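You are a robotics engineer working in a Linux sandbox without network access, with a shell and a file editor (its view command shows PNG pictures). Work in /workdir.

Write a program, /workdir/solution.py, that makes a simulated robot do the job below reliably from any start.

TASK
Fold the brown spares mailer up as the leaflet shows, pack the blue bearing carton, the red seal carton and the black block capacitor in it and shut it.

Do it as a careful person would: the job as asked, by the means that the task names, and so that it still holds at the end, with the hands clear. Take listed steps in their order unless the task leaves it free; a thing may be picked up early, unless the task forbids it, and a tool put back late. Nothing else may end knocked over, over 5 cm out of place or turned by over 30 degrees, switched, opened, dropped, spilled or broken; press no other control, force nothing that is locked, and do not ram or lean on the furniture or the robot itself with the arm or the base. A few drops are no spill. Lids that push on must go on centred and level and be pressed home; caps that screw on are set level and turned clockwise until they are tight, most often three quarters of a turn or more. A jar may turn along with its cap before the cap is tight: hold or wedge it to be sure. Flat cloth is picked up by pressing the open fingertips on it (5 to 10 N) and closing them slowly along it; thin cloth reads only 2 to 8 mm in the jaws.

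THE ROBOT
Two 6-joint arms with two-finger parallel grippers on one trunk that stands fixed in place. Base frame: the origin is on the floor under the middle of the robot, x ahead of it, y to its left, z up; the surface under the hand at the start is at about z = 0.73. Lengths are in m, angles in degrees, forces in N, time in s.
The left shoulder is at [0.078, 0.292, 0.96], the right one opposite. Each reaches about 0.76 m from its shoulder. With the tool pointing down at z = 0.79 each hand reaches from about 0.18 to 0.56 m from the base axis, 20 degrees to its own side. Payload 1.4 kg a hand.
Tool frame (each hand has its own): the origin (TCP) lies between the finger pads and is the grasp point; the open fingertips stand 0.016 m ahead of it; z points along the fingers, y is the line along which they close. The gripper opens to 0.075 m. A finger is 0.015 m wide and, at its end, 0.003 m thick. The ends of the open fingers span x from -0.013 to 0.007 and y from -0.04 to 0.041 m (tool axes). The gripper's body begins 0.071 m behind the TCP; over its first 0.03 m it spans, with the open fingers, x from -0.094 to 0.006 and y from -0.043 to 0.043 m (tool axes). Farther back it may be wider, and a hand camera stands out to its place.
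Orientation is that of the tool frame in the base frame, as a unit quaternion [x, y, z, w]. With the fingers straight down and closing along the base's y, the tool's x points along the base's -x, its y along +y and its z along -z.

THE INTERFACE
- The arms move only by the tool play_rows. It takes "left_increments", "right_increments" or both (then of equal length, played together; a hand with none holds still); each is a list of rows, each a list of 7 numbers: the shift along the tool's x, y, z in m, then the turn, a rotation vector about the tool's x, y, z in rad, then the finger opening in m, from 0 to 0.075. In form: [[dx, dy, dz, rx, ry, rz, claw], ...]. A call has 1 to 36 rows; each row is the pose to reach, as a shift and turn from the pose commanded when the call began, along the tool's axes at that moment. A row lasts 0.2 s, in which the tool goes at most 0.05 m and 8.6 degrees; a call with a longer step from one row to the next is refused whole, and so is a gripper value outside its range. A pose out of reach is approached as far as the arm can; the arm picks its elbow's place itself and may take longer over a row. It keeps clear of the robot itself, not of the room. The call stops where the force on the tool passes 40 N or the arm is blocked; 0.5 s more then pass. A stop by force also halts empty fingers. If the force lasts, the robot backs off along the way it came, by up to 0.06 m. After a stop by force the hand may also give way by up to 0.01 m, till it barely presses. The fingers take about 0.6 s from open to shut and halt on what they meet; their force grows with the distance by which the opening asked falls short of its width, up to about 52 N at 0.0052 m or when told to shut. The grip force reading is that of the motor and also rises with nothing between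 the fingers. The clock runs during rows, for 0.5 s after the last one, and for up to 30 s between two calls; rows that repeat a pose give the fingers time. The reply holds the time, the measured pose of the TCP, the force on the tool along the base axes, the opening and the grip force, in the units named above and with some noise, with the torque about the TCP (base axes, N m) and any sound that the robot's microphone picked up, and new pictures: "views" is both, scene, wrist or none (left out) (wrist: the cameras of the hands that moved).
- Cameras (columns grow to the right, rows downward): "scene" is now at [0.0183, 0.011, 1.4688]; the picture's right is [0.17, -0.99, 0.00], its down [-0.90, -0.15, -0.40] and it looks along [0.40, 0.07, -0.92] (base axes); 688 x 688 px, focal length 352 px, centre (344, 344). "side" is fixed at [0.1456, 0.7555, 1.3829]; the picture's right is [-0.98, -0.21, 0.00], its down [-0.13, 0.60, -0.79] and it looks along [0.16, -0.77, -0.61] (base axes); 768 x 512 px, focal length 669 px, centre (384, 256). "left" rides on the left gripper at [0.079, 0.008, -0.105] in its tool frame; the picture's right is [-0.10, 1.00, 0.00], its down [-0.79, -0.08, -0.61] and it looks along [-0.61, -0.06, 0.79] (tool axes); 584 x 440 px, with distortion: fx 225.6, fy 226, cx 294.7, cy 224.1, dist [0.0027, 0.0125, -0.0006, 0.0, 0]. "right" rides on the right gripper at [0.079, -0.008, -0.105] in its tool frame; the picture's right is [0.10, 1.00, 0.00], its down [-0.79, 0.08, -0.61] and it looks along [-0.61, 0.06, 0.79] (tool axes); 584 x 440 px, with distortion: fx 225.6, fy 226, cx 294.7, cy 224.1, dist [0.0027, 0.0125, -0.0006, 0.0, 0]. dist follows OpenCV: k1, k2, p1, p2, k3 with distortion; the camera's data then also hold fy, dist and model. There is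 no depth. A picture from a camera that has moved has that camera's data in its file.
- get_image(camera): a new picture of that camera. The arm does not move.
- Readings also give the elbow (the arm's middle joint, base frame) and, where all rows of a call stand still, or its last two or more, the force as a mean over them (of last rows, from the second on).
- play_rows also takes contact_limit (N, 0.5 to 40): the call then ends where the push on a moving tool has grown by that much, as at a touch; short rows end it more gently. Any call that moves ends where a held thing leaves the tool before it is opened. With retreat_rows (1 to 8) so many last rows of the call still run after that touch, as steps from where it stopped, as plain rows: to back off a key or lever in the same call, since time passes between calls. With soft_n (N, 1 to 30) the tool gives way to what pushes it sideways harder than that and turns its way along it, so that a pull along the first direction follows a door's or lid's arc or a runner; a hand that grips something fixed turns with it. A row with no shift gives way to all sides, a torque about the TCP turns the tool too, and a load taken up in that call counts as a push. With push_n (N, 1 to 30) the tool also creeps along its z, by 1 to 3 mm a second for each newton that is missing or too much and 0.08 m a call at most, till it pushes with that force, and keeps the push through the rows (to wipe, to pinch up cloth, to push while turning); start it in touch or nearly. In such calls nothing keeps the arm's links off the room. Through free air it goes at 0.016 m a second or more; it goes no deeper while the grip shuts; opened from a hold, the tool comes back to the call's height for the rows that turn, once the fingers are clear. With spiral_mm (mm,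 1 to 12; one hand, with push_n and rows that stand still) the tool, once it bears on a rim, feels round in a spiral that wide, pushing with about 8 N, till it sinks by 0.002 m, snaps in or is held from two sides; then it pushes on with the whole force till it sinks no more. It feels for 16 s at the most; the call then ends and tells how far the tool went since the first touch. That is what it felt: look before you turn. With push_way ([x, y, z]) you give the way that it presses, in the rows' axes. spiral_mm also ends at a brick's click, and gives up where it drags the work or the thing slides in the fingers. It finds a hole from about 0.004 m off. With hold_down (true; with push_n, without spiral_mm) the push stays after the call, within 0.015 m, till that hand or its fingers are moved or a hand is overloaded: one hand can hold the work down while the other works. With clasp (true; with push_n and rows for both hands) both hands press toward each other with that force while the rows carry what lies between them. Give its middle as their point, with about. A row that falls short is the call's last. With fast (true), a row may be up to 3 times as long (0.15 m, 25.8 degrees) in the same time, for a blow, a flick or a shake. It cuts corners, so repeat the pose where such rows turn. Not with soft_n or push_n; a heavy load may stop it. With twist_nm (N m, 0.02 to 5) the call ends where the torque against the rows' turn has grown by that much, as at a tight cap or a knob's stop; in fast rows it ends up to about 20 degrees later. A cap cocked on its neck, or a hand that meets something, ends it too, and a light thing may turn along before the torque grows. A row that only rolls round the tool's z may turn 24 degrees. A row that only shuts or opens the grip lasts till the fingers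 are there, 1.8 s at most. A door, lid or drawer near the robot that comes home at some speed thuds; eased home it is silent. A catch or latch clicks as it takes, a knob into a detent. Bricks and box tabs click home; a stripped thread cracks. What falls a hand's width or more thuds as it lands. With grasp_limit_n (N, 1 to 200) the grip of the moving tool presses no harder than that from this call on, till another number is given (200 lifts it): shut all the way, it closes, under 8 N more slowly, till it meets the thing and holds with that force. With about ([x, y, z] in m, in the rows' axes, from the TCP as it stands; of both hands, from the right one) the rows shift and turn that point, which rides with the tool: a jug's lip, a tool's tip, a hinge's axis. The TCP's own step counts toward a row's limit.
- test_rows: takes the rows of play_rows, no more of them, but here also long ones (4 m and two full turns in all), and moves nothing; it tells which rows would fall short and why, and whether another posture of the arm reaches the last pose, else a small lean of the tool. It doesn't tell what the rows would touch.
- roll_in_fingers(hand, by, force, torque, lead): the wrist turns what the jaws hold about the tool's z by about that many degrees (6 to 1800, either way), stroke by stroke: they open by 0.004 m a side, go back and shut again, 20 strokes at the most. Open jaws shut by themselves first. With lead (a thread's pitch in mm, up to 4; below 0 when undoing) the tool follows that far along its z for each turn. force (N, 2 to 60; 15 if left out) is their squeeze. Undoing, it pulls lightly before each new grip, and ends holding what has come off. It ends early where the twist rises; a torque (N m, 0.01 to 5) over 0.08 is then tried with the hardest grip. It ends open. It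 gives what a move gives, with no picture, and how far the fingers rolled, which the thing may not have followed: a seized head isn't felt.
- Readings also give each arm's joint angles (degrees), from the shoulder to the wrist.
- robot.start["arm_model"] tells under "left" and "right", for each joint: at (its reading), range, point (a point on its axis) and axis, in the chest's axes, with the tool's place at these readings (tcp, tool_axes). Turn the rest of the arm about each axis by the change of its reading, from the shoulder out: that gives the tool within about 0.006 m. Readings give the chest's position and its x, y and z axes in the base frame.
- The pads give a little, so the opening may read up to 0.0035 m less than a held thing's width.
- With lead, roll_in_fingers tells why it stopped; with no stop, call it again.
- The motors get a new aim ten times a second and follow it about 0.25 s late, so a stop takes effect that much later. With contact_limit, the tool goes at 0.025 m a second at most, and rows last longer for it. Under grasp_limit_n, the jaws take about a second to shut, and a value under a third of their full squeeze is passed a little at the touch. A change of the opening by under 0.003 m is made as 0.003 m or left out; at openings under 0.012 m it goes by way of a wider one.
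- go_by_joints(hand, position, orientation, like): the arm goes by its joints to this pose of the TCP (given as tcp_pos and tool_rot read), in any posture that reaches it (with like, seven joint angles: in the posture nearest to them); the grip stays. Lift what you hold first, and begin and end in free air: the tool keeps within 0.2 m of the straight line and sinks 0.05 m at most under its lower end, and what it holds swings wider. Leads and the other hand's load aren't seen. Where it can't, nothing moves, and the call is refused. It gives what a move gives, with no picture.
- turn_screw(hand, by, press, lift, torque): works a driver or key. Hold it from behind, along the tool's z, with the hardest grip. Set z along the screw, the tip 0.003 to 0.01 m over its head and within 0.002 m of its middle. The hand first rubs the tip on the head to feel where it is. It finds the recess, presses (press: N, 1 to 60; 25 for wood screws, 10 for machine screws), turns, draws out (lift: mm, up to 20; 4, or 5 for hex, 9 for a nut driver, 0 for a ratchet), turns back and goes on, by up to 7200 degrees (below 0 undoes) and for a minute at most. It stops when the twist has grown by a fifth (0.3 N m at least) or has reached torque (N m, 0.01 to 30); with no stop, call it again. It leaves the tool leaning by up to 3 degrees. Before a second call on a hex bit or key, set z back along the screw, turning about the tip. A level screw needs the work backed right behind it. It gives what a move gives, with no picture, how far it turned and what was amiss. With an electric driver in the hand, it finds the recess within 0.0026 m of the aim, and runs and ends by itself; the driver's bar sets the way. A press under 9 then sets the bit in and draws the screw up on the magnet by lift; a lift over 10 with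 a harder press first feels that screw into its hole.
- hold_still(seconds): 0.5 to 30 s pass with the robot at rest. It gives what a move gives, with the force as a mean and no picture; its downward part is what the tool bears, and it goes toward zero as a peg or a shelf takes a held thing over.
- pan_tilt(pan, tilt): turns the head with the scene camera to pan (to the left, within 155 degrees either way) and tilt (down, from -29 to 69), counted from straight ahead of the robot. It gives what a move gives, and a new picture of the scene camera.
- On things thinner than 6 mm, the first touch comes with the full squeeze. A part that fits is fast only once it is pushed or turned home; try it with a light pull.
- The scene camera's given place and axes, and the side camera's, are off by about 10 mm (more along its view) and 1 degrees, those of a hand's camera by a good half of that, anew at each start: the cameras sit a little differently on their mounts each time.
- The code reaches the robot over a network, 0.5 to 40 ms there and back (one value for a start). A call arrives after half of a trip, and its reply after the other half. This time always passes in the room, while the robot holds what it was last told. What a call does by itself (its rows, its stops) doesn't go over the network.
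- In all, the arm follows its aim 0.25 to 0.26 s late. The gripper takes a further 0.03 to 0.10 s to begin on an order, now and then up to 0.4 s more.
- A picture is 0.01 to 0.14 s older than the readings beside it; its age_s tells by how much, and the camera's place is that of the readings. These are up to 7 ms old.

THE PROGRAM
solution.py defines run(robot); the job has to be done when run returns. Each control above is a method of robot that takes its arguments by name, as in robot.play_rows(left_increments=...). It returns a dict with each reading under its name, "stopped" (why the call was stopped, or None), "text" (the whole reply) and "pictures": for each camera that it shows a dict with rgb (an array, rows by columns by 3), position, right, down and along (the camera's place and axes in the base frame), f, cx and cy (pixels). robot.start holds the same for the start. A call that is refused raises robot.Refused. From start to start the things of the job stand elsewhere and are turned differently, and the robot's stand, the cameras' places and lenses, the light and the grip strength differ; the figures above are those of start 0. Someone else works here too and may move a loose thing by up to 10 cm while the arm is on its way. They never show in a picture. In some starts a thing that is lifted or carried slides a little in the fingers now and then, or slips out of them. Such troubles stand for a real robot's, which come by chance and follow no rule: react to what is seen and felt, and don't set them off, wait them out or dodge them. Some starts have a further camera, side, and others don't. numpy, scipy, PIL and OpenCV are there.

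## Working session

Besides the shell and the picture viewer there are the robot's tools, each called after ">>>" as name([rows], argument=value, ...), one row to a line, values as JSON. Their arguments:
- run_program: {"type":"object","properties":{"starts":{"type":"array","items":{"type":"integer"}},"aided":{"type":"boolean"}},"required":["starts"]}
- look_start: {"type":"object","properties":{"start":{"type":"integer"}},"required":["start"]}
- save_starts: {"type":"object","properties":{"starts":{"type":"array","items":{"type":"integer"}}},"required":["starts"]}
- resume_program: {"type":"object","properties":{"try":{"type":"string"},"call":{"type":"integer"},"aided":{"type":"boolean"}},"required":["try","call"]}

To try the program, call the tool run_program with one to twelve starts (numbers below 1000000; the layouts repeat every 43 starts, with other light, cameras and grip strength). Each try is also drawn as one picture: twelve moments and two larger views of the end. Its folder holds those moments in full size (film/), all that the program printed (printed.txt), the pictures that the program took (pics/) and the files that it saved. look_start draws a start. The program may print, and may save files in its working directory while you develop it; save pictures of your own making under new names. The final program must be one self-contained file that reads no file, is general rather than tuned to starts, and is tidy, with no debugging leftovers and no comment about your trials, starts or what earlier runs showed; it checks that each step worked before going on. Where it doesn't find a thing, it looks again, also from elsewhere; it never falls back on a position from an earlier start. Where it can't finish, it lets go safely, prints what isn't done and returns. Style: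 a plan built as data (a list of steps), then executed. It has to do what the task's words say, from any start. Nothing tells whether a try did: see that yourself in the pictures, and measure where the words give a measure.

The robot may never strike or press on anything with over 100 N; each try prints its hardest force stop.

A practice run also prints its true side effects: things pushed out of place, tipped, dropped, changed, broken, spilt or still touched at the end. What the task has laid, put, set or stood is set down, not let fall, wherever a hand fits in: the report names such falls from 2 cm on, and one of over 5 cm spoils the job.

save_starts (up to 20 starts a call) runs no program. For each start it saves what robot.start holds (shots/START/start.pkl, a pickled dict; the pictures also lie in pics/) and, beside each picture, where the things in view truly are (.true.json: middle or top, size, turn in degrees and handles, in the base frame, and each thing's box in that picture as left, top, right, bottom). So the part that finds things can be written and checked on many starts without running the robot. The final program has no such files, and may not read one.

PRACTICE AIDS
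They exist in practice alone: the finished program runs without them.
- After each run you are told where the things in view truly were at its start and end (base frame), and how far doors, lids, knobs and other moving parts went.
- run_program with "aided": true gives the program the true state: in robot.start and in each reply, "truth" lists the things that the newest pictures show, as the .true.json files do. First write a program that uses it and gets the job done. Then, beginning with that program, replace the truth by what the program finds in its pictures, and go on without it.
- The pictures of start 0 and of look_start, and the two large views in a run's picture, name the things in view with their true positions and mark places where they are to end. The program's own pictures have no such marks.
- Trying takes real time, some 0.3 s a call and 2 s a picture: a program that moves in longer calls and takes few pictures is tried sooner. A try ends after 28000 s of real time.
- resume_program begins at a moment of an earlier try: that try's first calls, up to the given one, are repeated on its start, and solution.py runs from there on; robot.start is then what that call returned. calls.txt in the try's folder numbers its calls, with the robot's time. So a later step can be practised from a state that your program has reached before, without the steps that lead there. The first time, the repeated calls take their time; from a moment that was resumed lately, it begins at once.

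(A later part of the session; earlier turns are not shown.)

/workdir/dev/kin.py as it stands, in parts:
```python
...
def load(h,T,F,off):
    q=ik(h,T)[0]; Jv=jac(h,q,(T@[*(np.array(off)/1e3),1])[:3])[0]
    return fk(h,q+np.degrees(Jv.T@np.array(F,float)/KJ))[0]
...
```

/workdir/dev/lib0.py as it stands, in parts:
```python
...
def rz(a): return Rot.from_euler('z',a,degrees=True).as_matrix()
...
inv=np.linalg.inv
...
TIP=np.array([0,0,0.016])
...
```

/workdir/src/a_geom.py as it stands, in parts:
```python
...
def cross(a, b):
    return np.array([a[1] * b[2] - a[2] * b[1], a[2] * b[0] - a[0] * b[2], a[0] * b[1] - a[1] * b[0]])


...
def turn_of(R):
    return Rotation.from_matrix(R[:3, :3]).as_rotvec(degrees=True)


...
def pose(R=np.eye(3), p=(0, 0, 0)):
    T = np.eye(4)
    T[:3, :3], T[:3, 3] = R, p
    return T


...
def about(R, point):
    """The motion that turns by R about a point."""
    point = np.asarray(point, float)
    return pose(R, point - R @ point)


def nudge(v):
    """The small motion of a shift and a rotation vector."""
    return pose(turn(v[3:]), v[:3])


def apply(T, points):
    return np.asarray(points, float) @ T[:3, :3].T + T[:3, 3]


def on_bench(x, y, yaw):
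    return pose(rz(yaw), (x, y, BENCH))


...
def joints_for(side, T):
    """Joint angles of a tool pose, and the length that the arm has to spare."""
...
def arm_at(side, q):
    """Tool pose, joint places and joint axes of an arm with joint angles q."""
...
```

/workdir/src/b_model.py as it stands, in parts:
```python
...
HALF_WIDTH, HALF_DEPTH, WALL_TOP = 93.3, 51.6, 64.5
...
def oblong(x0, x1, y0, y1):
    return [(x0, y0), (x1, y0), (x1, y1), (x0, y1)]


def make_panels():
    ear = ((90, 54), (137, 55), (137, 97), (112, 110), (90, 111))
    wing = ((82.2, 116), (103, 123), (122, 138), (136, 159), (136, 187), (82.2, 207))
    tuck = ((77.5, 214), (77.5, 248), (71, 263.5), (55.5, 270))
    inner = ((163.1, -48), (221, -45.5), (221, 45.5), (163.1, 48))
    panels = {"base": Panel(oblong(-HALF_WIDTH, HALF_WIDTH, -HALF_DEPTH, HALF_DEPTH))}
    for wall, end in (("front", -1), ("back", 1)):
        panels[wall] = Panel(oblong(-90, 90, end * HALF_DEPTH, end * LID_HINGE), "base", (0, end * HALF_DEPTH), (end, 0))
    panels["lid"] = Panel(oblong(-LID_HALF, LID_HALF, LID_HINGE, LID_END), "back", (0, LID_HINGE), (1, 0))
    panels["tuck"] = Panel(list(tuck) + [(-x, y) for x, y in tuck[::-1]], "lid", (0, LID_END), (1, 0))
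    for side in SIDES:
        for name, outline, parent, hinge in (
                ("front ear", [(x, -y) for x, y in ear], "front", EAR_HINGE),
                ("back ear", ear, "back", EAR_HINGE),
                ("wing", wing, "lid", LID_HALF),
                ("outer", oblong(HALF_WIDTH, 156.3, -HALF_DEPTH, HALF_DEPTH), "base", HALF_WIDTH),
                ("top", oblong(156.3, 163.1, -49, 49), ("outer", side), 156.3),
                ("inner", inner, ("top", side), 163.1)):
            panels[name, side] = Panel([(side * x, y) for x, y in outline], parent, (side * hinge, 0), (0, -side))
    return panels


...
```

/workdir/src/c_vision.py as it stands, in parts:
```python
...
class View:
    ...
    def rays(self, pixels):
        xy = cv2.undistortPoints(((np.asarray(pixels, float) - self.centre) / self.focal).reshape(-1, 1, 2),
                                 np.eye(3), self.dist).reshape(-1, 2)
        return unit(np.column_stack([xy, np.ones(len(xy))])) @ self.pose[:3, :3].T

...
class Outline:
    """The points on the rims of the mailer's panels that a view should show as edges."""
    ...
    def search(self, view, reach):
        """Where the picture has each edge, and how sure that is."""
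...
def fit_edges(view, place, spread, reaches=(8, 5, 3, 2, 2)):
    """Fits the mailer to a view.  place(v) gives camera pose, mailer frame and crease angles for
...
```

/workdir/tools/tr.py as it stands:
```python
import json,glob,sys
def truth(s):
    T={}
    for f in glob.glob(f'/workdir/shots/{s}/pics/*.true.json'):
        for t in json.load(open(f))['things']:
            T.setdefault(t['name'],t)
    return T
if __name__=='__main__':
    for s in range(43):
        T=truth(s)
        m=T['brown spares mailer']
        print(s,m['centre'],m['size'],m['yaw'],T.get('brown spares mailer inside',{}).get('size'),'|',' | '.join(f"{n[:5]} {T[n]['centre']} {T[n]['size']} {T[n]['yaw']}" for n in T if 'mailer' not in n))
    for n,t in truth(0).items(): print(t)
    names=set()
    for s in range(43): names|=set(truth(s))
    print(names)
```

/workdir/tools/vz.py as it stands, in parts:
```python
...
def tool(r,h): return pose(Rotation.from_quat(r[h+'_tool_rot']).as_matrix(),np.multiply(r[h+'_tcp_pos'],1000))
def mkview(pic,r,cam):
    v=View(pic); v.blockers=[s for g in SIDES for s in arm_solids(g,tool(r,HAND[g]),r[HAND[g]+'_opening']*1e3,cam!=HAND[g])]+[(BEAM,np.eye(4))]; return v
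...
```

View /tmp/a.png

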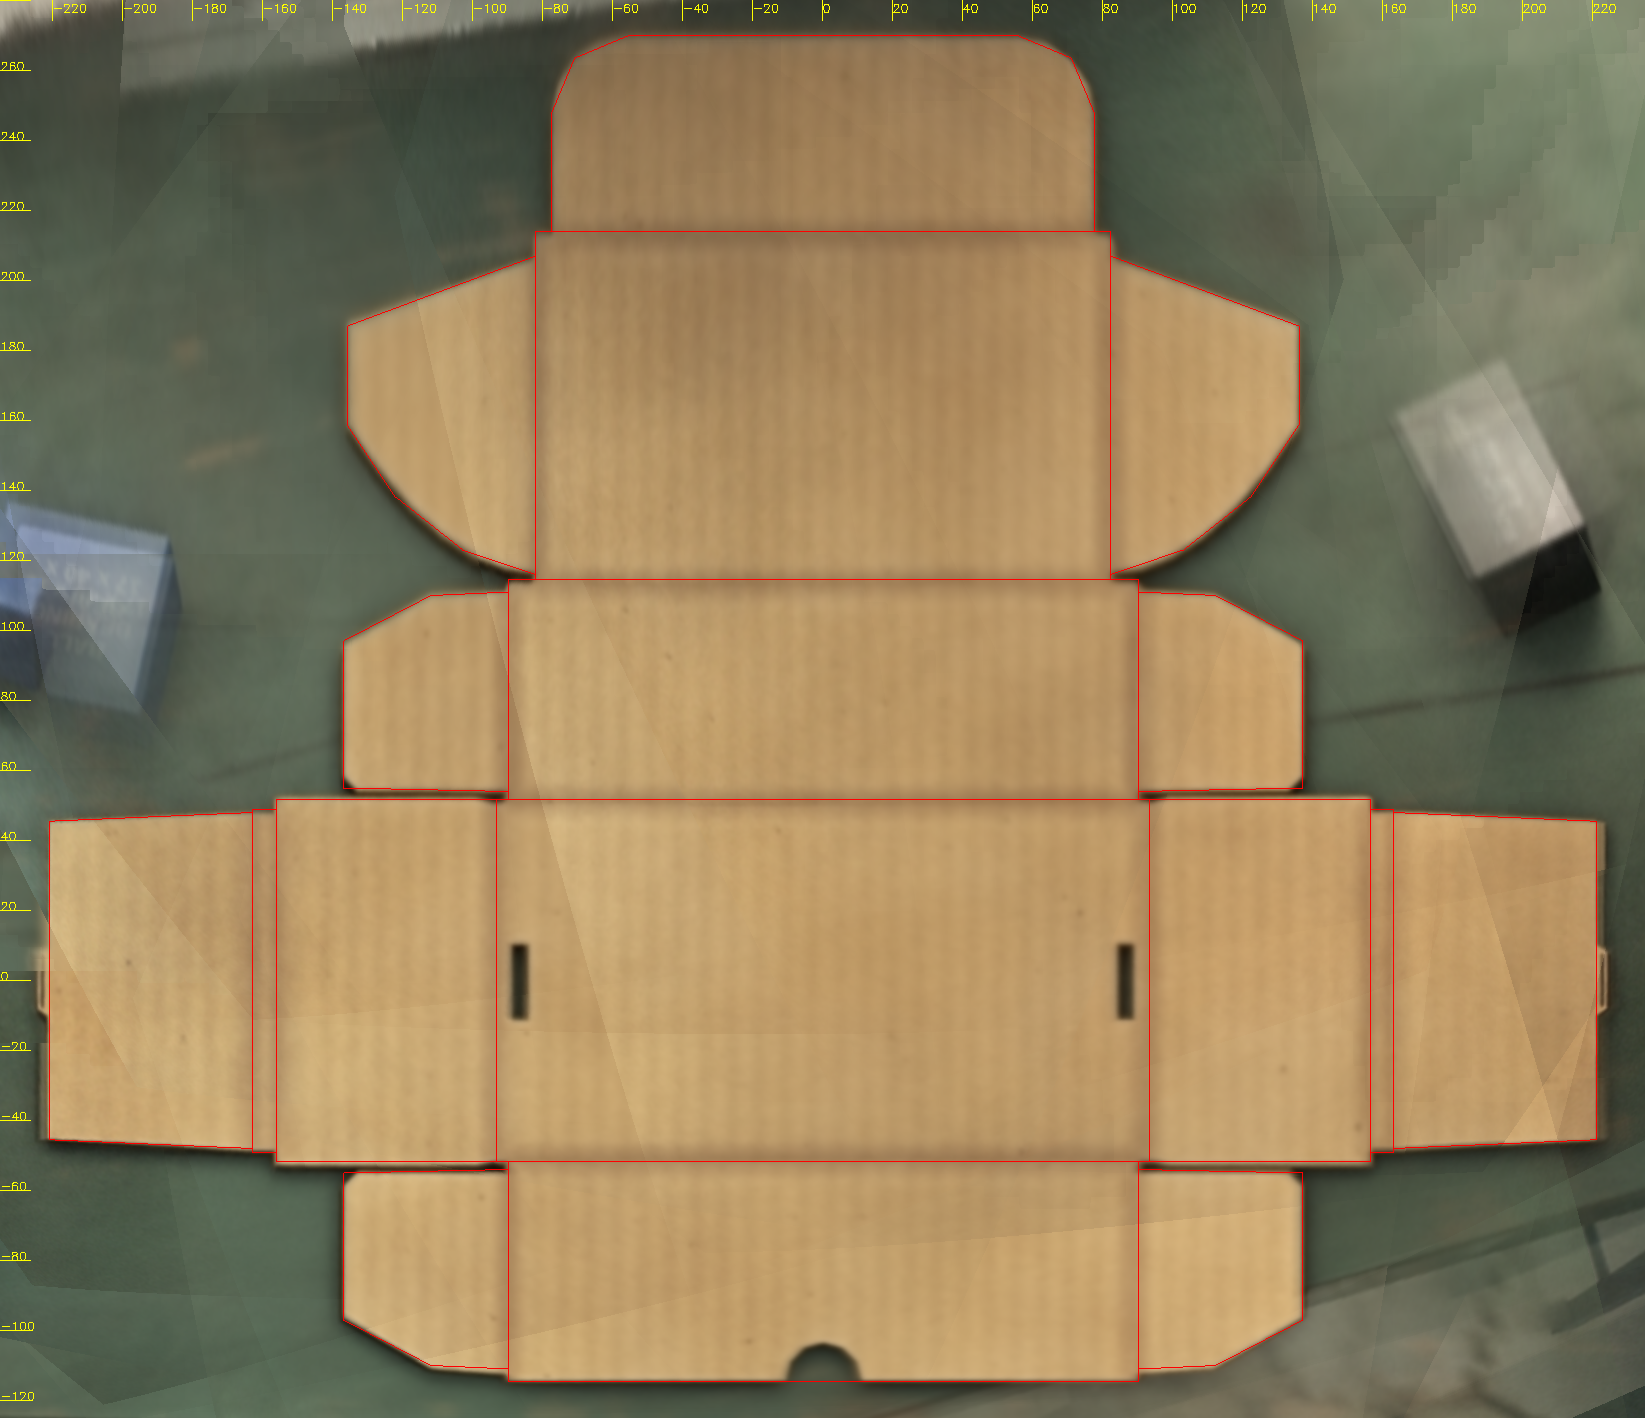

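```bash
cd /workdir; cat > /tmp/t3.py <<'E'
exec(open('/workdir/tools/vz.py').read())
TR={29:(420,-2,-89),13:(370,33,-99),17:(414,-34,-107),36:(461,-106,-93)}
names=list(PANELS)
for s in TR:
  B=on_bench(*TR[s]); R={}
  for cam,pic,r in pickle.load(open(f'/workdir/runs/060_start{s}/cal.pkl','rb')):
    if cam=='scene': continue
    v=mkview(pic,r,cam)
    w,seen=fit_edges(v,lambda w:(v.given@nudge(w),B,{}),[10]*3+[3]*3,(24,24,16,12,8,6,5,4,4))
    if seen is None or len(seen[2])<90: continue
    o=Outline(v,B,{}); f,k=o.search(v,6); ray=v.rays(f); P=v.pose[:3,3]+ray*((733-v.pose[2,3])/ray[:,2])[:,None]; P=apply(inv(B),P)
    for i in range(len(k)):
        p=PANELS[names[o.owner[i]]]; j=np.argmin(norm(p.rim[:,0,:2]-o.flat[i,:2],axis=1)); m=p.rim[j,2]
        if k[i]>.5: R.setdefault((str(names[o.owner[i]]),tuple(m[:2].round(1).tolist())),[]).append((P[i]-o.flat[i])@m)
  print(s,' '.join(f'{a}{b}:{np.median(x):.1f}' for (a,b),x in sorted(R.items()) if len(x)>15 and abs(np.median(x))>.45).replace("'",'').replace(', ',','))
E
python /tmp/t3.py; python - <<'E'
import sys; sys.path.insert(0,'/workdir/tools')
from tr import truth
import numpy as np
for s in range(43):
    T=truth(s); m=T['brown spares mailer']; o=[]
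    for n in ('right inner wall','left inner wall'):
        t=T.get('brown spares mailer '+n)
        if t: o.append([round(np.linalg.norm(np.subtract(x[:2],m['centre'][:2]))*1e3,1) for x in (t['centre'],t['handles'][0],t['pivot'])])
    print(s,m['size'],np.mean(o,0).round(1) if o else '',end=' | ')
E
```

```text
29 (back ear,-1)(-1.0,0.0):-0.6 (back ear,-1)(-0.0,1.0):0.5 (front ear,-1)(-0.0,-1.0):1.1 (front ear,1)(0.0,-1.0):1.1 (inner,-1)(-1.0,0.0):1.0 (inner,-1)(-0.0,-1.0):0.7 (inner,1)(1.0,-0.0):0.8 (outer,-1)(-0.0,-1.0):1.5 (outer,-1)(-0.0,1.0):0.8 (outer,1)(0.0,-1.0):1.3 (outer,1)(0.0,1.0):0.7 (outer,1)(1.0,-0.0):-0.8 (wing,-1)(-0.8,-0.6):-0.5 (wing,-1)(-0.3,-0.9):0.5 (wing,1)(0.3,-0.9):0.5 (wing,1)(0.8,-0.6):-0.5 lid(0.0,1.0):-1.1 tuck(-0.9,0.4):0.7 tuck(-0.4,0.9):0.7
13 (back ear,-1)(-0.5,0.9):-0.5 (back ear,1)(0.5,0.9):-0.5 (front ear,-1)(-0.0,-1.0):1.1 (front ear,1)(0.0,-1.0):1.0 (inner,-1)(-1.0,0.0):2.0 (inner,-1)(-0.0,-1.0):0.6 (inner,1)(0.0,-1.0):0.5 (inner,1)(1.0,-0.0):1.8 (outer,-1)(-0.0,-1.0):1.4 (outer,-1)(-0.0,1.0):0.7 (outer,1)(0.0,-1.0):1.3 (outer,1)(0.0,1.0):0.9 (top,1)(0.0,1.0):-0.8 (wing,-1)(-0.8,-0.6):-0.5 (wing,-1)(-0.3,-0.9):0.6 (wing,1)(0.3,-0.9):0.9 lid(0.0,1.0):-0.6 lid(1.0,-0.0):0.9 tuck(-0.9,0.4):0.8 tuck(0.4,0.9):0.5 tuck(0.9,0.4):0.5
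17 (back ear,-1)(-1.0,0.0):-0.5 (back ear,-1)(-0.5,0.9):-0.6 (front ear,-1)(-0.0,-1.0):0.9 (front ear,1)(0.0,-1.0):1.1 (inner,-1)(-1.0,0.0):1.0 (inner,-1)(-0.0,-1.0):0.5 (inner,1)(0.0,-1.0):0.6 (inner,1)(1.0,-0.0):1.6 (outer,-1)(-0.0,-1.0):1.3 (outer,-1)(-0.0,1.0):0.6 (outer,1)(0.0,-1.0):1.5 (outer,1)(0.0,1.0):0.8 (top,-1)(-0.0,1.0):-1.4 (wing,-1)(-1.0,0.0):-0.8 (wing,-1)(-0.8,-0.6):-1.0 (wing,-1)(-0.3,-0.9):0.6 (wing,1)(0.8,-0.6):-0.6 lid(-1.0,-0.0):0.9 lid(0.0,1.0):-0.9 lid(1.0,-0.0):0.8 tuck(-0.4,0.9):1.1 tuck(0.9,0.4):0.6
36 (front ear,-1)(-0.0,-1.0):1.1 (inner,-1)(-1.0,0.0):1.1 (inner,-1)(-0.0,-1.0):0.5
0 [0.186, 0.103, 0.003] [193.8 217.5 162.9] | 1 [0.186, 0.103, 0.003] [193.8 217.1 162.7] | 2 [0.186, 0.103, 0.003] [194.5 217.6 163.4] | 3 [0.186, 0.103, 0.003] [193.9 216.9 163.1] | 4 [0.186, 0.103, 0.003] [193.9 217.3 162.8] | 5 [0.186, 0.103, 0.003] [194. 218. 163.] | 6 [0.186, 0.103, 0.003] [193.8 216.8 163.1] | 7 [0.186, 0.103, 0.003] [193.9 217.6 163.8] | 8 [0.186, 0.103, 0.003] [193.6 217.2 163.5] | 9 [0.186, 0.103, 0.003] [194.3 216.8 163.2] | 10 [0.186, 0.103, 0.003] [193.6 217.  162.8] | 11 [0.186, 0.103, 0.003] [193.8 217.3 162.6] | 12 [0.186, 0.103, 0.003] [193.8 217.1 162.8] | 13 [0.186, 0.103, 0.003] [194.  217.4 163.1] | 14 [0.186, 0.103, 0.003] [193.5 217.3 163. ] | 15 [0.186, 0.103, 0.003] [193.5 216.9 163. ] | 16 [0.186, 0.103, 0.003] [194.6 217.4 163.3] | 17 [0.186, 0.103, 0.003] [194.2 217.3 162.9] | 18 [0.186, 0.103, 0.003] [193.8 217.4 163. ] | 19 [0.186, 0.103, 0.003] [193.3 216.5 162.4] | 20 [0.186, 0.103, 0.003] [193.7 216.9 163.2] | 21 [0.186, 0.103, 0.003] [193.7 216.7 163.6] | 22 [0.186, 0.103, 0.003] [193.8 217.  163.1] | 23 [0.186, 0.103, 0.003] [193.8 217.1 163.2] | 24 [0.186, 0.103, 0.003]  | 25 [0.186, 0.103, 0.003] [193.8 217.4 163.2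] | 26 [0.186, 0.103, 0.003] [193.3 216.8 163.5] | 27 [0.186, 0.103, 0.003] [193.4 217.4 163. ] | 28 [0.186, 0.103, 0.003] [193.7 216.8 163.4] | 29 [0.186, 0.103, 0.003] [193.1 217.1 163. ] | 30 [0.186, 0.103, 0.003] [193.3 217.3 162.9] | 31 [0.186, 0.103, 0.003] [193.6 216.7 162.3] | 32 [0.186, 0.103, 0.003] [194.  217.2 163. ] | 33 [0.186, 0.103, 0.003] [193.7 217.3 163.1] | 34 [0.186, 0.103, 0.003] [193.9 217.7 163.1] | 35 [0.186, 0.103, 0.003] [193.9 217.3 163.5] | 36 [0.186, 0.103, 0.003] [194.2 217.2 163.2] | 37 [0.186, 0.103, 0.003] [193.6 216.9 162.3] | 38 [0.186, 0.103, 0.003] [193.4 217.2 163.7] | 39 [0.186, 0.103, 0.003] [194.2 217.2 163.2] | 40 [0.186, 0.103, 0.003] [193.8 217.4 163. ] | 41 [0.186, 0.103, 0.003] [193.8 217.2 163.2] | 42 [0.186, 0.103, 0.003] [193.8 217.2 163.4] | 
```

```bash
cd /workdir; python - <<'E'
s=open('src/b_model.py').read()
s=s.replace("inner = ((163.1, -48), (221, -45.5), (221, 45.5), (163.1, 48))","inner = ((163.1, -48.5), (223, -45.7), (223, 45.7), (163.1, 48.5))")
s=s.replace('oblong(HALF_WIDTH, 156.3, -HALF_DEPTH, HALF_DEPTH)','oblong(HALF_WIDTH, 156.3, -52.6, 52.6)')
s=s.replace('[(x, -y) for x, y in ear]','[(x, -y - (y > 100)) for x, y in ear]')
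s=s.replace("tuck = ((77.5, 214), (77.5, 248), (71, 263.5), (55.5, 270))","tuck = ((77.7, 214), (77.7, 249), (71.6, 264), (56.5, 270))")
s=s.replace("wing = ((82.2, 116), (103, 123), (122, 138), (136, 159), (136, 187), (82.2, 207))","wing = ((82.2, 115.4), (103, 122.6), (122, 138.4), (135.7, 159), (135.7, 187), (82.2, 207))")
open('src/b_model.py','w').write(s)
E
python /tmp/t3.py; cat > /tmp/t4.py <<'E'
exec(open('/workdir/tools/vz.py').read())
TR={29:(420,-2,-89),13:(370,33,-99),17:(414,-34,-107),36:(461,-106,-93)}
D={}
for s in TR:
  B=on_bench(*TR[s]); D[s]=[]
  for cam,pic,r in pickle.load(open(f'/workdir/runs/060_start{s}/cal.pkl','rb')):
    v=mkview(pic,r,cam)
    w,seen=fit_edges(v,lambda w:(v.given@nudge(w),B,{}),[15]*3+[4]*3,(24,24,16,12,8,6,5,4,3))
    if seen is None or seen[2].sum()<25: continue
    D[s].append(dict(cam=cam,given=v.given,fit=v.pose,cov=seen[3]*.3**2,T=None if cam=='scene' else tool(r,cam),q=None if cam=='scene' else np.delete(r[cam+'_joint angles'],2),op=r.get(cam+'_opening'),n=seen[2].sum()))
pickle.dump(D,open('/tmp/cal.pkl','wb'))
E
python /tmp/t4.py; cat > /tmp/t5.py <<'E'
exec(open('/workdir/tools/vz.py').read())
D=pickle.load(open('/tmp/cal.pkl','rb'))
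def vec(T): return np.r_[T[:3,3],turn_of(T)]
for s in D:
  for g in SIDES:
    V=[d for d in D[s] if d['cam']==HAND[g]]
    def res(p,raw=False):
        out=[]
        for d in V:
            q=joints_for(g,d['T'])[0]; T=arm_at(g,q+p[:6])[0]@inv(arm_at(g,q)[0])@d['T']
            C=about(rz(p[12]),(400,0,0))@T@inv(d['T'])@d['given']@nudge(p[6:12])
            e=vec(inv(C)@d['fit'])
            if raw: tip=apply(inv(d['given'])@d['T'],TIP); out.append(np.r_[apply(d['fit'],tip)-apply(C,tip),e[3:]])
            else: out.append(np.linalg.solve(np.linalg.cholesky(d['cov']+np.diag([.5]*3+[.2]*3)**2),e))
        return np.array(out) if raw else np.r_[np.ravel(out),p/np.array([3]*6+[8]*3+[1]*3+[.3])]
    r=least_squares(res,np.zeros(13),loss='soft_l1'); e=res(r.x,True)
    print(s,HAND[g],len(V),'dq',r.x[:6],'cam',r.x[6:12],'yaw',r.x[12].round(2),'rms tip',np.sqrt((e**2).mean(0)))
    if s==29: print(np.c_[e,[d['q'] for d in V]].round(1))
E
python /tmp/t5.py
```

```text
29 (back ear,-1)(-0.0,1.0):0.5 (back ear,1)(0.0,1.0):0.5 (outer,-1)(-0.0,-1.0):0.5 lid(0.0,1.0):-1.3 tuck(0.9,0.4):-0.5 tuck(1.0,-0.0):-0.5
13 (back ear,1)(0.0,1.0):0.6 (inner,-1)(-1.0,0.0):0.5 (outer,-1)(-0.0,-1.0):0.5 (outer,1)(0.0,-1.0):0.5 (top,1)(0.0,1.0):-0.7 lid(-1.0,-0.0):0.5 lid(0.0,1.0):-0.5 lid(1.0,-0.0):0.8 tuck(-0.4,0.9):-0.9
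17 (back ear,-1)(-0.0,1.0):0.5 (outer,1)(0.0,-1.0):0.5 (top,-1)(-0.0,1.0):-1.0 (wing,-1)(-0.8,-0.6):-0.5 (wing,-1)(-0.6,-0.8):-0.5 (wing,1)(0.6,-0.8):-0.6 lid(-1.0,-0.0):0.9 lid(0.0,1.0):-0.5 lid(1.0,-0.0):0.6 tuck(-0.4,0.9):0.7
36 
29 left 16 dq [ 0.59 -0.6   1.05 -1.63  0.23 -1.45] cam [-1.5   1.87 10.29 -0.03  0.12  0.41] yaw -0.05 rms tip [1.05 0.86 1.03 0.18 0.17 0.13]
[[ -0.6  -0.1   0.2   0.    0.   -0.1  32.7  29.2  91.6  59.4  89.8  32.4]
 [ -1.4   1.   -2.1  -0.1   0.1  -0.2  42.   39.9  74.4  65.5  90.1 -47.7]
 [ -0.7  -1.5   0.5   0.2  -0.1   0.   34.3  16.7 118.8  26.9  65.7 -51.9]
 [  1.5   0.8   0.3  -0.1  -0.3   0.1   5.4  23.3 124.    0.1  47.3  18.3]
 [  2.4   1.7   0.6  -0.6  -0.2   0.3  -6.8  40.4 104.3  43.5  38.7 -10.5]
 [  0.2  -0.6  -0.6   0.1  -0.5   0.1  38.9  16.1 124.2   8.2 112.6  32.1]
 [ -0.5  -0.4   0.9  -0.   -0.1   0.   11.3  29.8 113.1   9.3  23.1 -60.3]
 [  0.9   0.7   1.7  -0.    0.1   0.   24.5  12.2 125.6  27.3  61.2 -31.9]
 [  0.2   0.8  -0.1  -0.1   0.1  -0.2  32.6  29.3  91.6  59.   89.9  32.4]
 [ -1.6   0.5  -2.2   0.1   0.1  -0.1  46.6  44.4  55.4  79.9  90.2   1.8]
 [  0.5   0.7   1.1   0.1   0.1  -0.1  27.5  27.6 111.7  40.8  90.   27.4]
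 [  1.2  -0.1   0.9   0.3   0.1  -0.1  37.1  18.8 129.1  16.5  70.6 -50.1]
 [ -0.7   1.5  -1.    0.1  -0.1  -0.   36.8  32.2  96.8  22.9  85.2 -25.8]
 [ -0.7  -0.4  -0.2  -0.    0.1   0.1  32.6  29.5  91.5  59.2  90.4  32.4]
 [ -0.3   0.    0.2  -0.    0.1   0.   32.7  29.3  91.6  59.1  90.2  32.4]
 [ -0.5  -0.4  -0.2  -0.1   0.2   0.1  32.7  29.3  91.6  59.1  90.2  32.4]]
29 right 16 dq [ 0.23  0.54 -0.61  0.93  1.66  0.63] cam [ 5.82 -1.94  5.08 -0.31  0.1   0.05] yaw -0.15 rms tip [0.94 1.21 0.99 0.19 0.15 0.12]
[[  0.3   0.4   0.5   0.    0.    0.1  32.2  29.4  91.   59.5  89.7  32.1]
 [  1.6  -0.4  -0.5  -0.1  -0.1   0.2  42.1  40.1  74.1  65.8  89.9 -47.7]
 [ -0.    0.1   0.1   0.2   0.1  -0.   34.1  16.3 119.   27.   65.8 -51.9]
 [ -1.2   1.7  -0.2  -0.    0.1   0.1   5.6  23.  124.    0.2  47.4  18.3]
 [  1.5   2.2   1.7  -0.5   0.2  -0.1  -6.5  40.  104.9  42.9  38.8 -10.1]
 [ -0.8  -1.5  -1.5   0.1   0.4  -0.2  38.6  16.5 123.8   8.5 112.3  32.2]
 [ -0.3   2.4   1.5  -0.   -0.    0.1  11.3  29.9 113.4   8.3  23.1 -59.4]
 [  0.8  -0.8   0.2  -0.   -0.2   0.   24.6  12.1 125.2  28.2  61.2 -31.9]
 [  0.9  -0.6   0.3  -0.   -0.1   0.2  32.7  29.1  91.7  59.2  90.   32.4]
 [  1.4  -0.1  -0.9  -0.1  -0.1  -0.1  46.2  44.9  54.4  80.6  89.8   1.6]
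 [  0.   -0.    2.4   0.4  -0.    0.1  27.7  28.1 111.7  40.5  90.   27.5]
 [  1.8  -2.2   1.1   0.2  -0.1   0.1  37.1  18.9 128.8  16.6  70.4 -50.1]
 [ -0.8  -0.8  -0.1   0.2   0.1   0.   36.6  32.4  95.5  24.5  84.9 -25.9]
 [ -0.1   0.6  -0.3  -0.   -0.   -0.1  32.6  29.   92.   58.9  90.3  32.5]
 [ -0.1   0.8  -0.1  -0.   -0.   -0.1  32.6  28.9  92.1  58.9  90.1  32.5]
 [  0.1   0.7   0.    0.    0.   -0.1  32.6  28.9  92.1  58.9  90.1  32.5]]
13 left 16 dq [ 1.08 -1.22  2.01 -3.14  1.44 -2.02] cam [-3.83  7.43  5.49  0.07 -0.53  0.07] yaw 0.95 rms tip [1.09 0.72 1.48 0.32 0.28 0.18]
13 right 16 dq [ 0.8  -0.47  0.61 -1.31  1.58 -0.8 ] cam [ -2.68   4.4  -11.5    0.01   0.46   0.28] yaw 0.0 rms tip [0.89 0.82 0.67 0.19 0.14 0.09]
17 left 16 dq [ 0.95 -1.    1.46 -2.48  1.74  2.15] cam [  2.7   -3.65 -10.     0.51   0.57  -0.01] yaw -0.02 rms tip [1.14 0.65 0.88 0.17 0.15 0.12]
17 right 16 dq [ 0.31  0.1  -0.14 -0.2   0.94 -0.23] cam [-2.62 -0.71  1.22  0.52 -0.26 -0.09] yaw -0.39 rms tip [0.92 0.73 0.63 0.17 0.14 0.13]
36 left 3 dq [-0.45  0.9  -2.82  5.02  1.79 -1.29] cam [-5.56 -3.12  6.75  0.09 -0.47  0.04] yaw -0.83 rms tip [0.35 0.6  0.52 0.1  0.16 0.02]
36 right 6 dq [-1.31  0.78 -0.92  2.43 -1.25  1.51] cam [ 7.07 -3.2  10.6  -0.21 -0.18 -0.19] yaw 1.06 rms tip [1.23 0.5  1.35 0.43 0.2  0.22]
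```

```bash
cd /workdir; cat > /tmp/t6.py <<'E'
exec(open('/workdir/tools/vz.py').read())
D=pickle.load(open('/tmp/cal.pkl','rb')); D.pop(36)
def vec(T): return np.r_[T[:3,3],turn_of(T)]
def grav(g,q):
    T,P,A=arm_at(g,q); pts=[(P[1]+P[2])/2,(P[2]+P[3])/2,P[3],P[4],apply(T,(-35,0,-100))]; m=[1.5,1.2,.5,.5,1.]; first=[1,2,2,3,5]
    return np.array([sum(mk*np.cross(A[j],p-P[j])[2]*-9.8e-3 for p,mk,f in zip(pts,m,first) if f>=j) for j in range(6)])
arms=[(s,g,[d for d in D[s] if d['cam']==HAND[g]]) for s in D for g in SIDES]
for _,g,V in arms:
    for d in V: d['qq']=joints_for(g,d['T'])[0]; d['tau']=grav(g,d['qq']); d['I']=inv(arm_at(g,d['qq'])[0])@d['T']; d['M']=inv(d['T'])@d['given']; d['L']=inv(np.linalg.cholesky(d['cov']+np.diag([.4]*3+[.15]*3)**2))
def res(x,raw=False,use=1):
    out=[]; sh=x[-10:]*use
    for k,(s,g,V) in enumerate(arms):
        p=x[12*k:12*k+12]; b=x[72+3*(k//2):][:3]; W=pose(p=(b[0],b[1],0))@about(rz(b[2]),(400,0,0)); o=[]
        for d in V:
            dq=p[:6]+np.r_[0,sh[:5]]*d['tau']+np.r_[0,sh[5:]]*np.tanh(d['tau']/.15); T=arm_at(g,d['qq']+dq)[0]@d['I']; C=W@T@d['M']@nudge(p[6:12]); e=vec(inv(C)@d['fit'])
            if raw: tip=apply(inv(d['M']),TIP); o.append(np.r_[apply(d['fit'],tip)-apply(C,tip),e[3:],apply(T,TIP)-apply(d['T'],TIP)])
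            else: o.append(d['L']@e)
        out.append(np.array(o) if raw else np.r_[np.ravel(o),p/np.array([3]*6+[8]*3+[1]*3),b/[.5,.5,.4]])
    return out if raw else np.r_[np.concatenate(out),x[-10:]/1.]
for use in (np.zeros(10),np.r_[np.ones(5),np.zeros(5)],np.ones(10)):
    r=least_squares(lambda x:res(x,use=use),np.zeros(91),loss='soft_l1',max_nfev=12); E=res(r.x,True,use)
    print('cost',round(r.cost),'shared',r.x[-10:],'box',r.x[72:81],'rms',np.sqrt((np.vstack(E)[:,:6]**2).mean(0)))
    for k,(s,g,V) in enumerate(arms): print(' ',s,HAND[g],r.x[12*k:12*k+12],'hidden mean',E[k][:,6:].mean(0),'max',norm(E[k][:,6:],axis=1).max().round(1))
print(np.hstack([e[:14,6:] for e in E]).round(0))
print(np.hstack([e[:14,:3] for e in E]).round(1))
pickle.dump((r.x,[(s,g) for s,g,_ in arms]),open('/tmp/calx.pkl','wb'))
E
time python /tmp/t6.py
```

```text
cost 1061 shared [0. 0. 0. 0. 0. 0. 0. 0. 0. 0.] box [ 0.3   0.31 -0.18 -0.63 -0.22  0.28 -1.36  0.91  0.08] rms [2.59 2.58 2.07 0.27 0.2  0.31]
  29 left [ 0.73  1.   -0.32 -1.74  0.07 -0.32 -0.31  0.92  2.7  -0.17 -0.22  1.24] hidden mean [ 3.39 -7.14 -4.76] max 11.8
  29 right [ 0.4   0.94 -0.29  0.15  1.68  2.16  1.64  0.35  1.39 -0.24  0.93 -1.03] hidden mean [-0.13 -1.36 -5.42] max 9.2
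  13 left [ 1.06 -0.24  0.06 -1.99  1.57 -0.34 -0.77  1.67  1.67 -0.24 -1.3   1.62] hidden mean [ 5.8  -5.91  0.59] max 10.7
  13 right [ 0.4  -1.73  0.33  0.27  1.62 -0.93 -0.34 -0.5  -2.63 -0.03  0.5   0.33] hidden mean [ 1.75 -2.21  8.16] max 12.2
  17 left [ 0.61 -1.94  2.15 -2.    1.76  0.98 -0.08 -2.57 -2.94  0.39  0.82 -0.69] hidden mean [-0.43  0.79  2.52] max 6.8
  17 right [ 0.11  0.1  -0.01 -0.51  0.83 -0.68 -0.72 -0.37  0.51  0.65 -0.84  0.38] hidden mean [ 2.83 -0.79 -1.09] max 3.9
cost 880 shared [0.02 0.09 0.26 0.04 0.12 0.   0.   0.   0.   0.  ] box [ 0.42  0.36 -0.15 -0.68 -0.2   0.41 -1.12  1.01 -0.01] rms [2.14 2.44 1.81 0.23 0.18 0.15]
  29 left [ 0.77  0.49 -0.62 -1.8   0.03 -0.4  -0.22  0.93  3.57 -0.12 -0.13  1.21] hidden mean [ 2.67 -7.05 -4.08] max 11.4
  29 right [ 0.39  0.56 -0.71  0.13  1.59  2.17  1.65  0.2   1.78 -0.25  0.86 -1.08] hidden mean [-0.53 -1.42 -5.09] max 8.8
  13 left [ 0.83 -0.61 -0.1  -2.29  1.3   0.01 -0.97  2.17  2.2  -0.16 -1.52  1.59] hidden mean [ 5.42 -5.04 -0.  ] max 9.1
  13 right [ 0.42 -1.96 -0.15  0.14  1.55 -0.91 -0.39 -0.34 -3.21 -0.01  0.35  0.38] hidden mean [ 1.68 -1.88  7.77] max 11.0
  17 left [ 0.69 -2.24  1.64 -2.16  1.67  0.99 -0.02 -3.15 -3.58  0.49  1.04 -0.75] hidden mean [-0.3  -0.08  2.74] max 6.7
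  17 right [ 0.11 -0.18 -0.59 -0.42  0.83 -0.81 -0.81 -0.63  0.74  0.62 -0.85  0.42] hidden mean [ 2.8  -0.96 -0.83] max 4.1
cost 1378 shared [ 0.04  0.07 -0.32 -0.18  0.03 -0.67 -0.09  0.36  0.2   0.18] box [ 0.43  0.18 -0.24 -0.38 -0.37  0.3  -0.78  0.55  0.35] rms [3.43 3.   2.47 0.33 0.28 0.28]
  29 left [ 0.77  1.08 -0.55 -1.69 -0.03 -0.53 -0.12  0.22  1.22 -0.17 -0.01  1.05] hidden mean [ 3.16 -7.23 -4.2 ] max 12.1
  29 right [ 0.66  1.16 -0.46 -0.1   1.33  1.52  0.91  0.36  0.75 -0.15  0.14 -0.52] hidden mean [-1.03  0.63 -5.83] max 9.3
  13 left [ 1.06  0.05 -0.55 -1.68  1.05 -0.54 -0.34  0.37  0.82 -0.21 -0.77  1.06] hidden mean [ 5.64 -7.16  1.6 ] max 11.8
  13 right [ 0.36 -1.73  0.24  0.45  1.24 -0.82 -0.25 -0.22 -1.09 -0.11  0.34  0.  ] hidden mean [ 0.13 -2.35  8.7 ] max 11.6
  17 left [ 0.19 -1.45  1.38 -0.72  1.29  0.54 -0.09 -1.13 -1.21 -0.4   0.56 -0.15] hidden mean [-1.81  3.75  2.68] max 6.9
  17 right [ 0.13  0.21 -0.15 -0.57  0.62 -0.3  -0.47 -0.33  0.35  0.69 -0.95  0.15] hidden mean [ 2.05 -0.31 -1.  ] max 3.6
[[  4.  -8.  -5.   0.   1.  -6.   6.  -7.   0.  -0.  -3.   9.  -1.   4.   3.   3.  -0.  -1.]
 [  2. -10.  -6.  -1.   1.  -6.   5. -10.   2.   1.  -2.  11.  -1.   4.   5.   2.   1.  -1.]
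 [  3.  -7.  -2.  -2.  -1.  -5.   5.  -7.   3.   0.  -3.   8.  -3.   6.   2.   2.  -1.  -0.]
 [  3.  -5.  -2.  -1.   2.  -7.   6.  -5.   2.   0.  -1.   6.  -3.   2.   2.   2.  -1.  -1.]
 [  5.  -3.  -7.  -2.   1.  -7.   6.  -2.  -4.   0.  -1.   5.  -3.   1.   1.   2.  -1.  -3.]
 [  2.  -9.  -1.  -1.   1.  -4.   4.  -9.   7.  -1.  -2.  10.  -3.   5.   4.   1.  -0.   1.]
 [  2.  -6.  -3.  -2.   2.  -9.   4.  -6.   2.  -0.  -0.   7.  -4.   2.   1.   1.  -0.  -2.]
 [  4.  -6.  -2.  -2.  -1.  -5.   7.  -5.   2.  -0.  -3.   6.  -3.   5.   1.   2.  -1.  -1.]
 [  4.  -8.  -5.   0.   1.  -6.   6.  -7.   1.  -0.  -3.   9.  -1.   4.   3.   2.  -0.  -1.]
 [  2. -10.  -7.  -1.   2.  -7.   3.  -9.   0.  -0.  -3.  11.   0.   3.   4.   3.   1.  -2.]
 [  5.  -7.  -4.   0.   0.  -5.   8.  -7.   1.   2.  -2.   8.  -1.   4.   3.   3.  -0.  -1.]
 [  3.  -7.  -2.  -2.  -2.  -4.   6.  -8.   3.   2.  -2.   8.  -2.   5.   3.   2.  -1.   0.]
 [  1.  -9.  -4.  -3.   1.  -7.   4.  -9.   5.  -0.  -2.  11.  -2.   5.   4.   1.  -0.  -1.]
 [  4.  -8.  -5.   0.   1.  -6.   6.  -7.   0.  -0.  -3.   9.  -1.   4.   3.   3.  -0.  -1.]]
[[ 1.3  2.6 -2.   1.2  0.5  0.4  2.5  0.2 -2.2 -0.5  2.6  1.3 -4.6 -5.5  0.1 -0.5  0.4 -0. ]
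 [-5.2 -0.6 -2.6 -1.6 -4.6  0.7 -5.8 -2.3 -3.2  4.9  1.5 -0.5  5.7  1.5 -0.6  2.5  0.3  0.9]
 [-5.7 -6.7  0.4 -2.4  0.2 -0.6 -7.1 -3.3  0.7  5.  -3.1  0.4  7.9  2.  -1.5  0.4  1.5 -1.1]
 [ 3.9 -1.9  2.3  2.   4.6  2.5 -1.6  1.6  4.7 -5.2 -5.3 -4.2 -1.9 -1.8 -4.  -0.   0.2 -1.3]
 [ 2.4 -3.7  2.4  1.8  5.6  5.9 -0.6 -1.2  2.5 -2.5 -7.  -4.9 -2.6  2.6 -4.9 -0.6  0.8 -0.5]
 [ 5.6  3.3  1.1  4.6 -1.3 -1.6  1.6  4.2  2.2 -6.8  0.1 -0.9 -4.4 -6.8 -2.8  0.4 -1.4 -0.6]
 [-6.3 -6.3  8.3 -2.2  3.8  3.5 -9.4 -0.9  6.6  3.3 -6.7 -6.9  6.5  0.8 -8.4  0.5  2.5  0.3]
 [-1.7 -5.1  1.1 -1.1  1.4  0.3 -3.4 -3.5  2.8  4.3 -4.6  0.4  5.6  3.3 -2.9  0.4  2.3 -0.5]
 [ 2.2  3.5 -2.4  1.7 -0.6  0.2  3.3  1.2 -2.4  0.3  1.5  1.4 -3.8 -4.  -0.4  0.2 -0.9  0.1]
 [-0.1 -0.5 -2.1 -0.5 -1.9  0.4  1.8 -5.2 -3.5  2.3  2.5 -1.6 -4.3  0.1 -2.8  0.9 -0.3 -0.6]
 [ 1.4  3.2 -1.8  0.8  0.4  1.3  0.9  1.7 -1.1 -1.7  0.2  2.7 -2.3 -3.2 -0.7 -1.   0.2  0.2]
 [-3.9 -4.8 -0.  -0.6 -2.1 -0.5 -6.6 -1.9  1.6  5.1 -4.2  1.8  8.4  3.3 -1.1  1.7  0.4  0.8]
 [ 0.2 -2.3  1.4 -0.4 -0.4  0.3 -4.8 -3.   0.4 -2.3 -1.6 -0.3  0.4  0.3 -1.8  1.1 -0.2  0.3]
 [ 1.3  2.4 -2.4  0.8  0.6 -0.5  2.3  0.1 -2.7 -0.3  2.5  0.8 -4.6 -5.  -0.4 -0.8  0.1 -0. ]]
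real	0m56.922s
user	1m0.219s
sys	0m0.116s
```

```bash
cd /workdir; python - <<'E'
s=open('/tmp/t6.py').read()
s=s.replace("r=least_squares(lambda x:res(x,use=use),np.zeros(91),loss='soft_l1',max_nfev=12); E=res(r.x,True,use)","r=gn(lambda x:res(x,use=use),91); E=res(r.x,True,use)")
s=s.replace("for use in","""def gn(f,n):
    x=np.zeros(n)
    for it in range(3):
        r=f(x); J=np.column_stack([(f(x+.01*e)-r)/.01 for e in np.eye(n)]); d=np.zeros(n)
        for k in range(8):
            w=1/np.sqrt(1+(r+J@d)**2/4); d=-np.linalg.solve(J.T*w@J,J.T@(w*r))
        x=x+d
    class R: pass
    R.x=x; R.cost=(np.sqrt(1+f(x)**2)-1).sum(); return R
for use in""")
open('/tmp/t6.py','w').write(s)
E
time python /tmp/t6.py
```

```text
cost 366 shared [0. 0. 0. 0. 0. 0. 0. 0. 0. 0.] box [ 0.04  3.15  0.25 -1.82  0.78  0.55 -1.06  1.58 -0.03] rms [0.81 0.73 0.91 0.26 0.17 0.15]
  29 left [ 0.89 -0.26  0.48 -1.41  0.2  -1.43 -1.73  1.73 10.6  -0.03  0.12  0.44] hidden mean [ 0.34 -5.39 -0.35] max 7.5
  29 right [-0.1   0.13  0.02  0.71  1.63  0.66  5.82 -2.    4.98 -0.31  0.05  0.06] hidden mean [-0.03 -5.89 -1.81] max 7.1
  13 left [ 1.03 -1.03  1.68 -3.13  1.33 -1.71 -4.08  7.29  5.61  0.15 -0.41  0.16] hidden mean [ 2.95 -4.11 -0.79] max 8.8
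  13 right [  0.6   -0.46   0.57  -1.39   1.51  -0.44  -2.7    4.41 -11.47   0.09   0.38   0.17] hidden mean [ 3.13  0.97 -0.19] max 4.8
  17 left [ 1.03 -0.74  0.98 -2.3   1.71  2.25  2.53 -3.96 -9.69  0.53  0.59  0.03] hidden mean [ 2.56 -5.05  0.09] max 8.2
  17 right [ 0.08  0.01  0.01 -0.32  0.91 -0.14 -2.62 -0.69  1.13  0.56 -0.33 -0.1 ] hidden mean [ 2.28 -1.28 -0.65] max 3.2
cost 301 shared [ 0.07  0.04  0.4  -0.02  1.4   0.    0.    0.    0.    0.  ] box [ 0.08  3.22  0.26 -1.59  0.71  0.55 -0.98  1.94  0.01] rms [0.58 0.69 0.66 0.23 0.17 0.16]
  29 left [ 0.87 -1.06  0.06 -1.25  0.18 -1.46 -1.84  0.86 10.92 -0.04  0.15  0.45] hidden mean [ 0.6  -5.34  0.47] max 7.5
  29 right [-0.13 -0.71 -0.34  0.83  1.62  0.69  5.65 -2.79  5.37 -0.31  0.05  0.02] hidden mean [ 0.09 -5.98 -1.  ] max 8.0
  13 left [ 1.05 -1.85  1.34 -3.    1.35 -1.67 -3.89  6.71  5.89  0.16 -0.42  0.16] hidden mean [ 2.82 -4.08 -0.16] max 8.5
  13 right [  0.58  -1.28   0.2   -1.25   1.45  -0.43  -2.61   3.56 -11.16   0.08   0.34   0.12] hidden mean [3.15 0.97 0.58] max 5.0
  17 left [ 1.04 -1.51  0.53 -2.13  1.68  2.23  2.42 -4.83 -9.33  0.51  0.64  0.04] hidden mean [ 2.74 -5.31  0.9 ] max 8.8
  17 right [ 0.03 -0.84 -0.3  -0.22  0.9  -0.12 -2.71 -1.47  1.39  0.56 -0.34 -0.12] hidden mean [ 2.37 -1.57  0.09] max 3.6
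cost 291 shared [ 0.07  0.04  0.34 -0.85  0.09 -0.47  0.09  0.03  0.35  0.3 ] box [-0.01  3.3   0.27 -1.73  0.72  0.54 -1.14  1.94  0.01] rms [0.58 0.7  0.63 0.21 0.14 0.17]
  29 left [ 0.87 -0.55 -0.05 -1.2   0.15 -1.47 -1.86  0.79 10.99 -0.04  0.15  0.45] hidden mean [ 0.75 -5.38  0.56] max 7.8
  29 right [-0.15 -0.21 -0.42  0.87  1.59  0.67  5.73 -2.89  5.41 -0.3   0.05  0.03] hidden mean [ 0.23 -6.09 -0.88] max 8.1
  13 left [ 1.04 -1.34  1.22 -2.95  1.32 -1.66 -3.89  6.58  5.93  0.17 -0.44  0.16] hidden mean [ 3.04 -4.1  -0.02] max 8.8
  13 right [  0.55  -0.77   0.09  -1.19   1.42  -0.44  -2.59   3.42 -11.07   0.08   0.35   0.11] hidden mean [3.36 0.89 0.72] max 5.2
  17 left [ 1.02 -1.    0.42 -2.08  1.65  2.23  2.43 -4.92 -9.26  0.51  0.62  0.05] hidden mean [ 2.93 -5.25  0.99] max 9.1
  17 right [ 0.01 -0.33 -0.42 -0.16  0.86 -0.14 -2.66 -1.57  1.47  0.56 -0.34 -0.12] hidden mean [ 2.57 -1.64  0.22] max 4.0
[[ 1. -5. -0.  1. -6. -0.  4. -4. -2.  4.  1.  0.  5. -6. -0.  3. -2.  0.]
 [ 1. -8. -1.  1. -7.  1.  4. -8.  0.  4.  3.  1.  2. -7.  1.  3. -1.  0.]
 [ 1. -6.  2.  0. -7. -1.  3. -4.  2.  4.  1.  2.  2. -4.  2.  3. -2.  1.]
 [ 0. -5.  1. -0. -4. -3.  1. -3.  1.  2.  0.  0.  2. -5.  2.  2. -2. -0.]
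 [ 2. -4. -2. -2. -4. -2.  1. -2. -5.  2. -0. -3.  2. -3. -3.  2. -2. -2.]
 [-1. -6.  3. -0. -7.  0.  0. -4.  5.  2.  1.  5.  2. -6.  6.  2. -2.  2.]
 [-0. -6.  2. -0. -4. -4.  0. -5.  1.  2.  2. -0. -1. -5.  0.  2. -1. -1.]
 [ 2. -4.  1. -0. -6. -1.  4. -2. -0.  4. -0.  1.  3. -3.  1.  3. -2.  1.]
 [ 1. -5. -0.  1. -6. -0.  4. -4. -1.  4.  1.  0.  5. -6. -0.  3. -2.  0.]
 [-0. -6. -1.  2. -6. -1.  4. -7. -1.  3.  2. -0.  2. -8. -0.  3. -1. -1.]
 [ 2. -5.  0.  1. -6.  1.  5. -3. -1.  5.  0.  1.  6. -5.  0.  3. -2.  1.]
 [ 2. -6.  2.  1. -7. -0.  4. -4.  3.  5.  1.  2.  3. -4.  3.  3. -1.  1.]
 [-1. -6.  2. -1. -8. -2.  2. -5.  4.  2.  1.  3.  0. -6.  4.  2. -2.  0.]
 [ 1. -5. -0.  1. -6. -0.  4. -4. -2.  4.  1.  0.  5. -6. -0.  3. -2.  0.]]
[[-0.5 -0.3  0.3  0.1  0.6  0.5 -0.3 -0.4  0.2 -0.1  0.7  0.4 -0.7 -0.9  0.6 -0.1  0.9  0. ]
 [-0.5  0.4 -0.9  0.9 -0.1  0.  -0.1  1.  -0.8  0.5 -0.6 -0.2  0.   0.5 -0.1  2.1  0.5  1. ]
 [-0.9 -1.8 -0.2 -0.4  0.8 -0.2  0.3 -0.9 -0.3  0.1  0.4 -0.5  0.1 -0.4  0.3 -0.7 -0.  -1.2]
 [ 0.9  0.5 -0.2 -0.5  0.3 -0.6 -0.2  0.9  1.7 -0.7  0.2 -1.1  1.3  0.5 -0.5  0.1 -0.6 -0.7]
 [ 1.1  1.   0.5  0.7  0.3  1.  -0.   0.6  1.5 -0.4  0.2 -0.2  0.3  1.  -0.1  0.9 -0.6 -0.2]
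 [ 0.3 -0.3 -0.9 -0.4 -1.  -1.3  1.4  1.7 -0.5  0.6 -1.6 -0.7  0.1 -0.5 -0.3 -0.1 -0.5 -0.6]
 [-0.5 -0.5  0.6  0.1  1.   0.9  0.3 -0.3  1.6 -0.4  0.4  0.  -0.3  0.2  0.4 -0.   0.8 -0.1]
 [ 0.4  0.6  0.4  0.6 -0.7 -0.1  1.  -0.1  1.5  0.4  0.5 -0.3  0.6 -0.6 -0.3 -0.4  0.7 -0.5]
 [ 0.3  0.6 -0.1  0.7 -0.5  0.3  0.5  0.6 -0.   0.8 -0.5  0.5  0.1  0.6  0.2  0.7 -0.4  0.1]
 [-0.3 -0.4 -0.6  0.7  0.3 -0.3  0.7 -0.9 -1.3  0.9  0.4 -0.4 -0.9 -0.1 -1.   0.4  0.4 -0.3]
 [-0.4  0.9  0.9 -0.5 -0.2  1.9 -0.2  0.8  0.8 -0.3 -0.4  0.8  0.3  0.2 -0.4 -0.2  0.5  0.3]
 [ 0.4  0.1  0.3  0.8 -1.6  0.4  1.1  0.2  0.6  0.9 -0.8 -0.1  0.2  0.5  0.2  0.5 -1.3  1. ]
 [ 0.2  0.6  0.3 -0.4  0.3  0.8 -0.8 -0.4 -0.5 -1.2  1.   0.9 -0.4 -0.6  0.5  0.   0.3  0.7]
 [-0.6 -0.6 -0.1 -0.3  0.7 -0.4 -0.4 -0.5 -0.2  0.2  0.5 -0.1 -0.6 -0.4  0.2 -0.4  0.6  0. ]]
real	0m17.391s
user	0m18.440s
sys	0m0.068s
```

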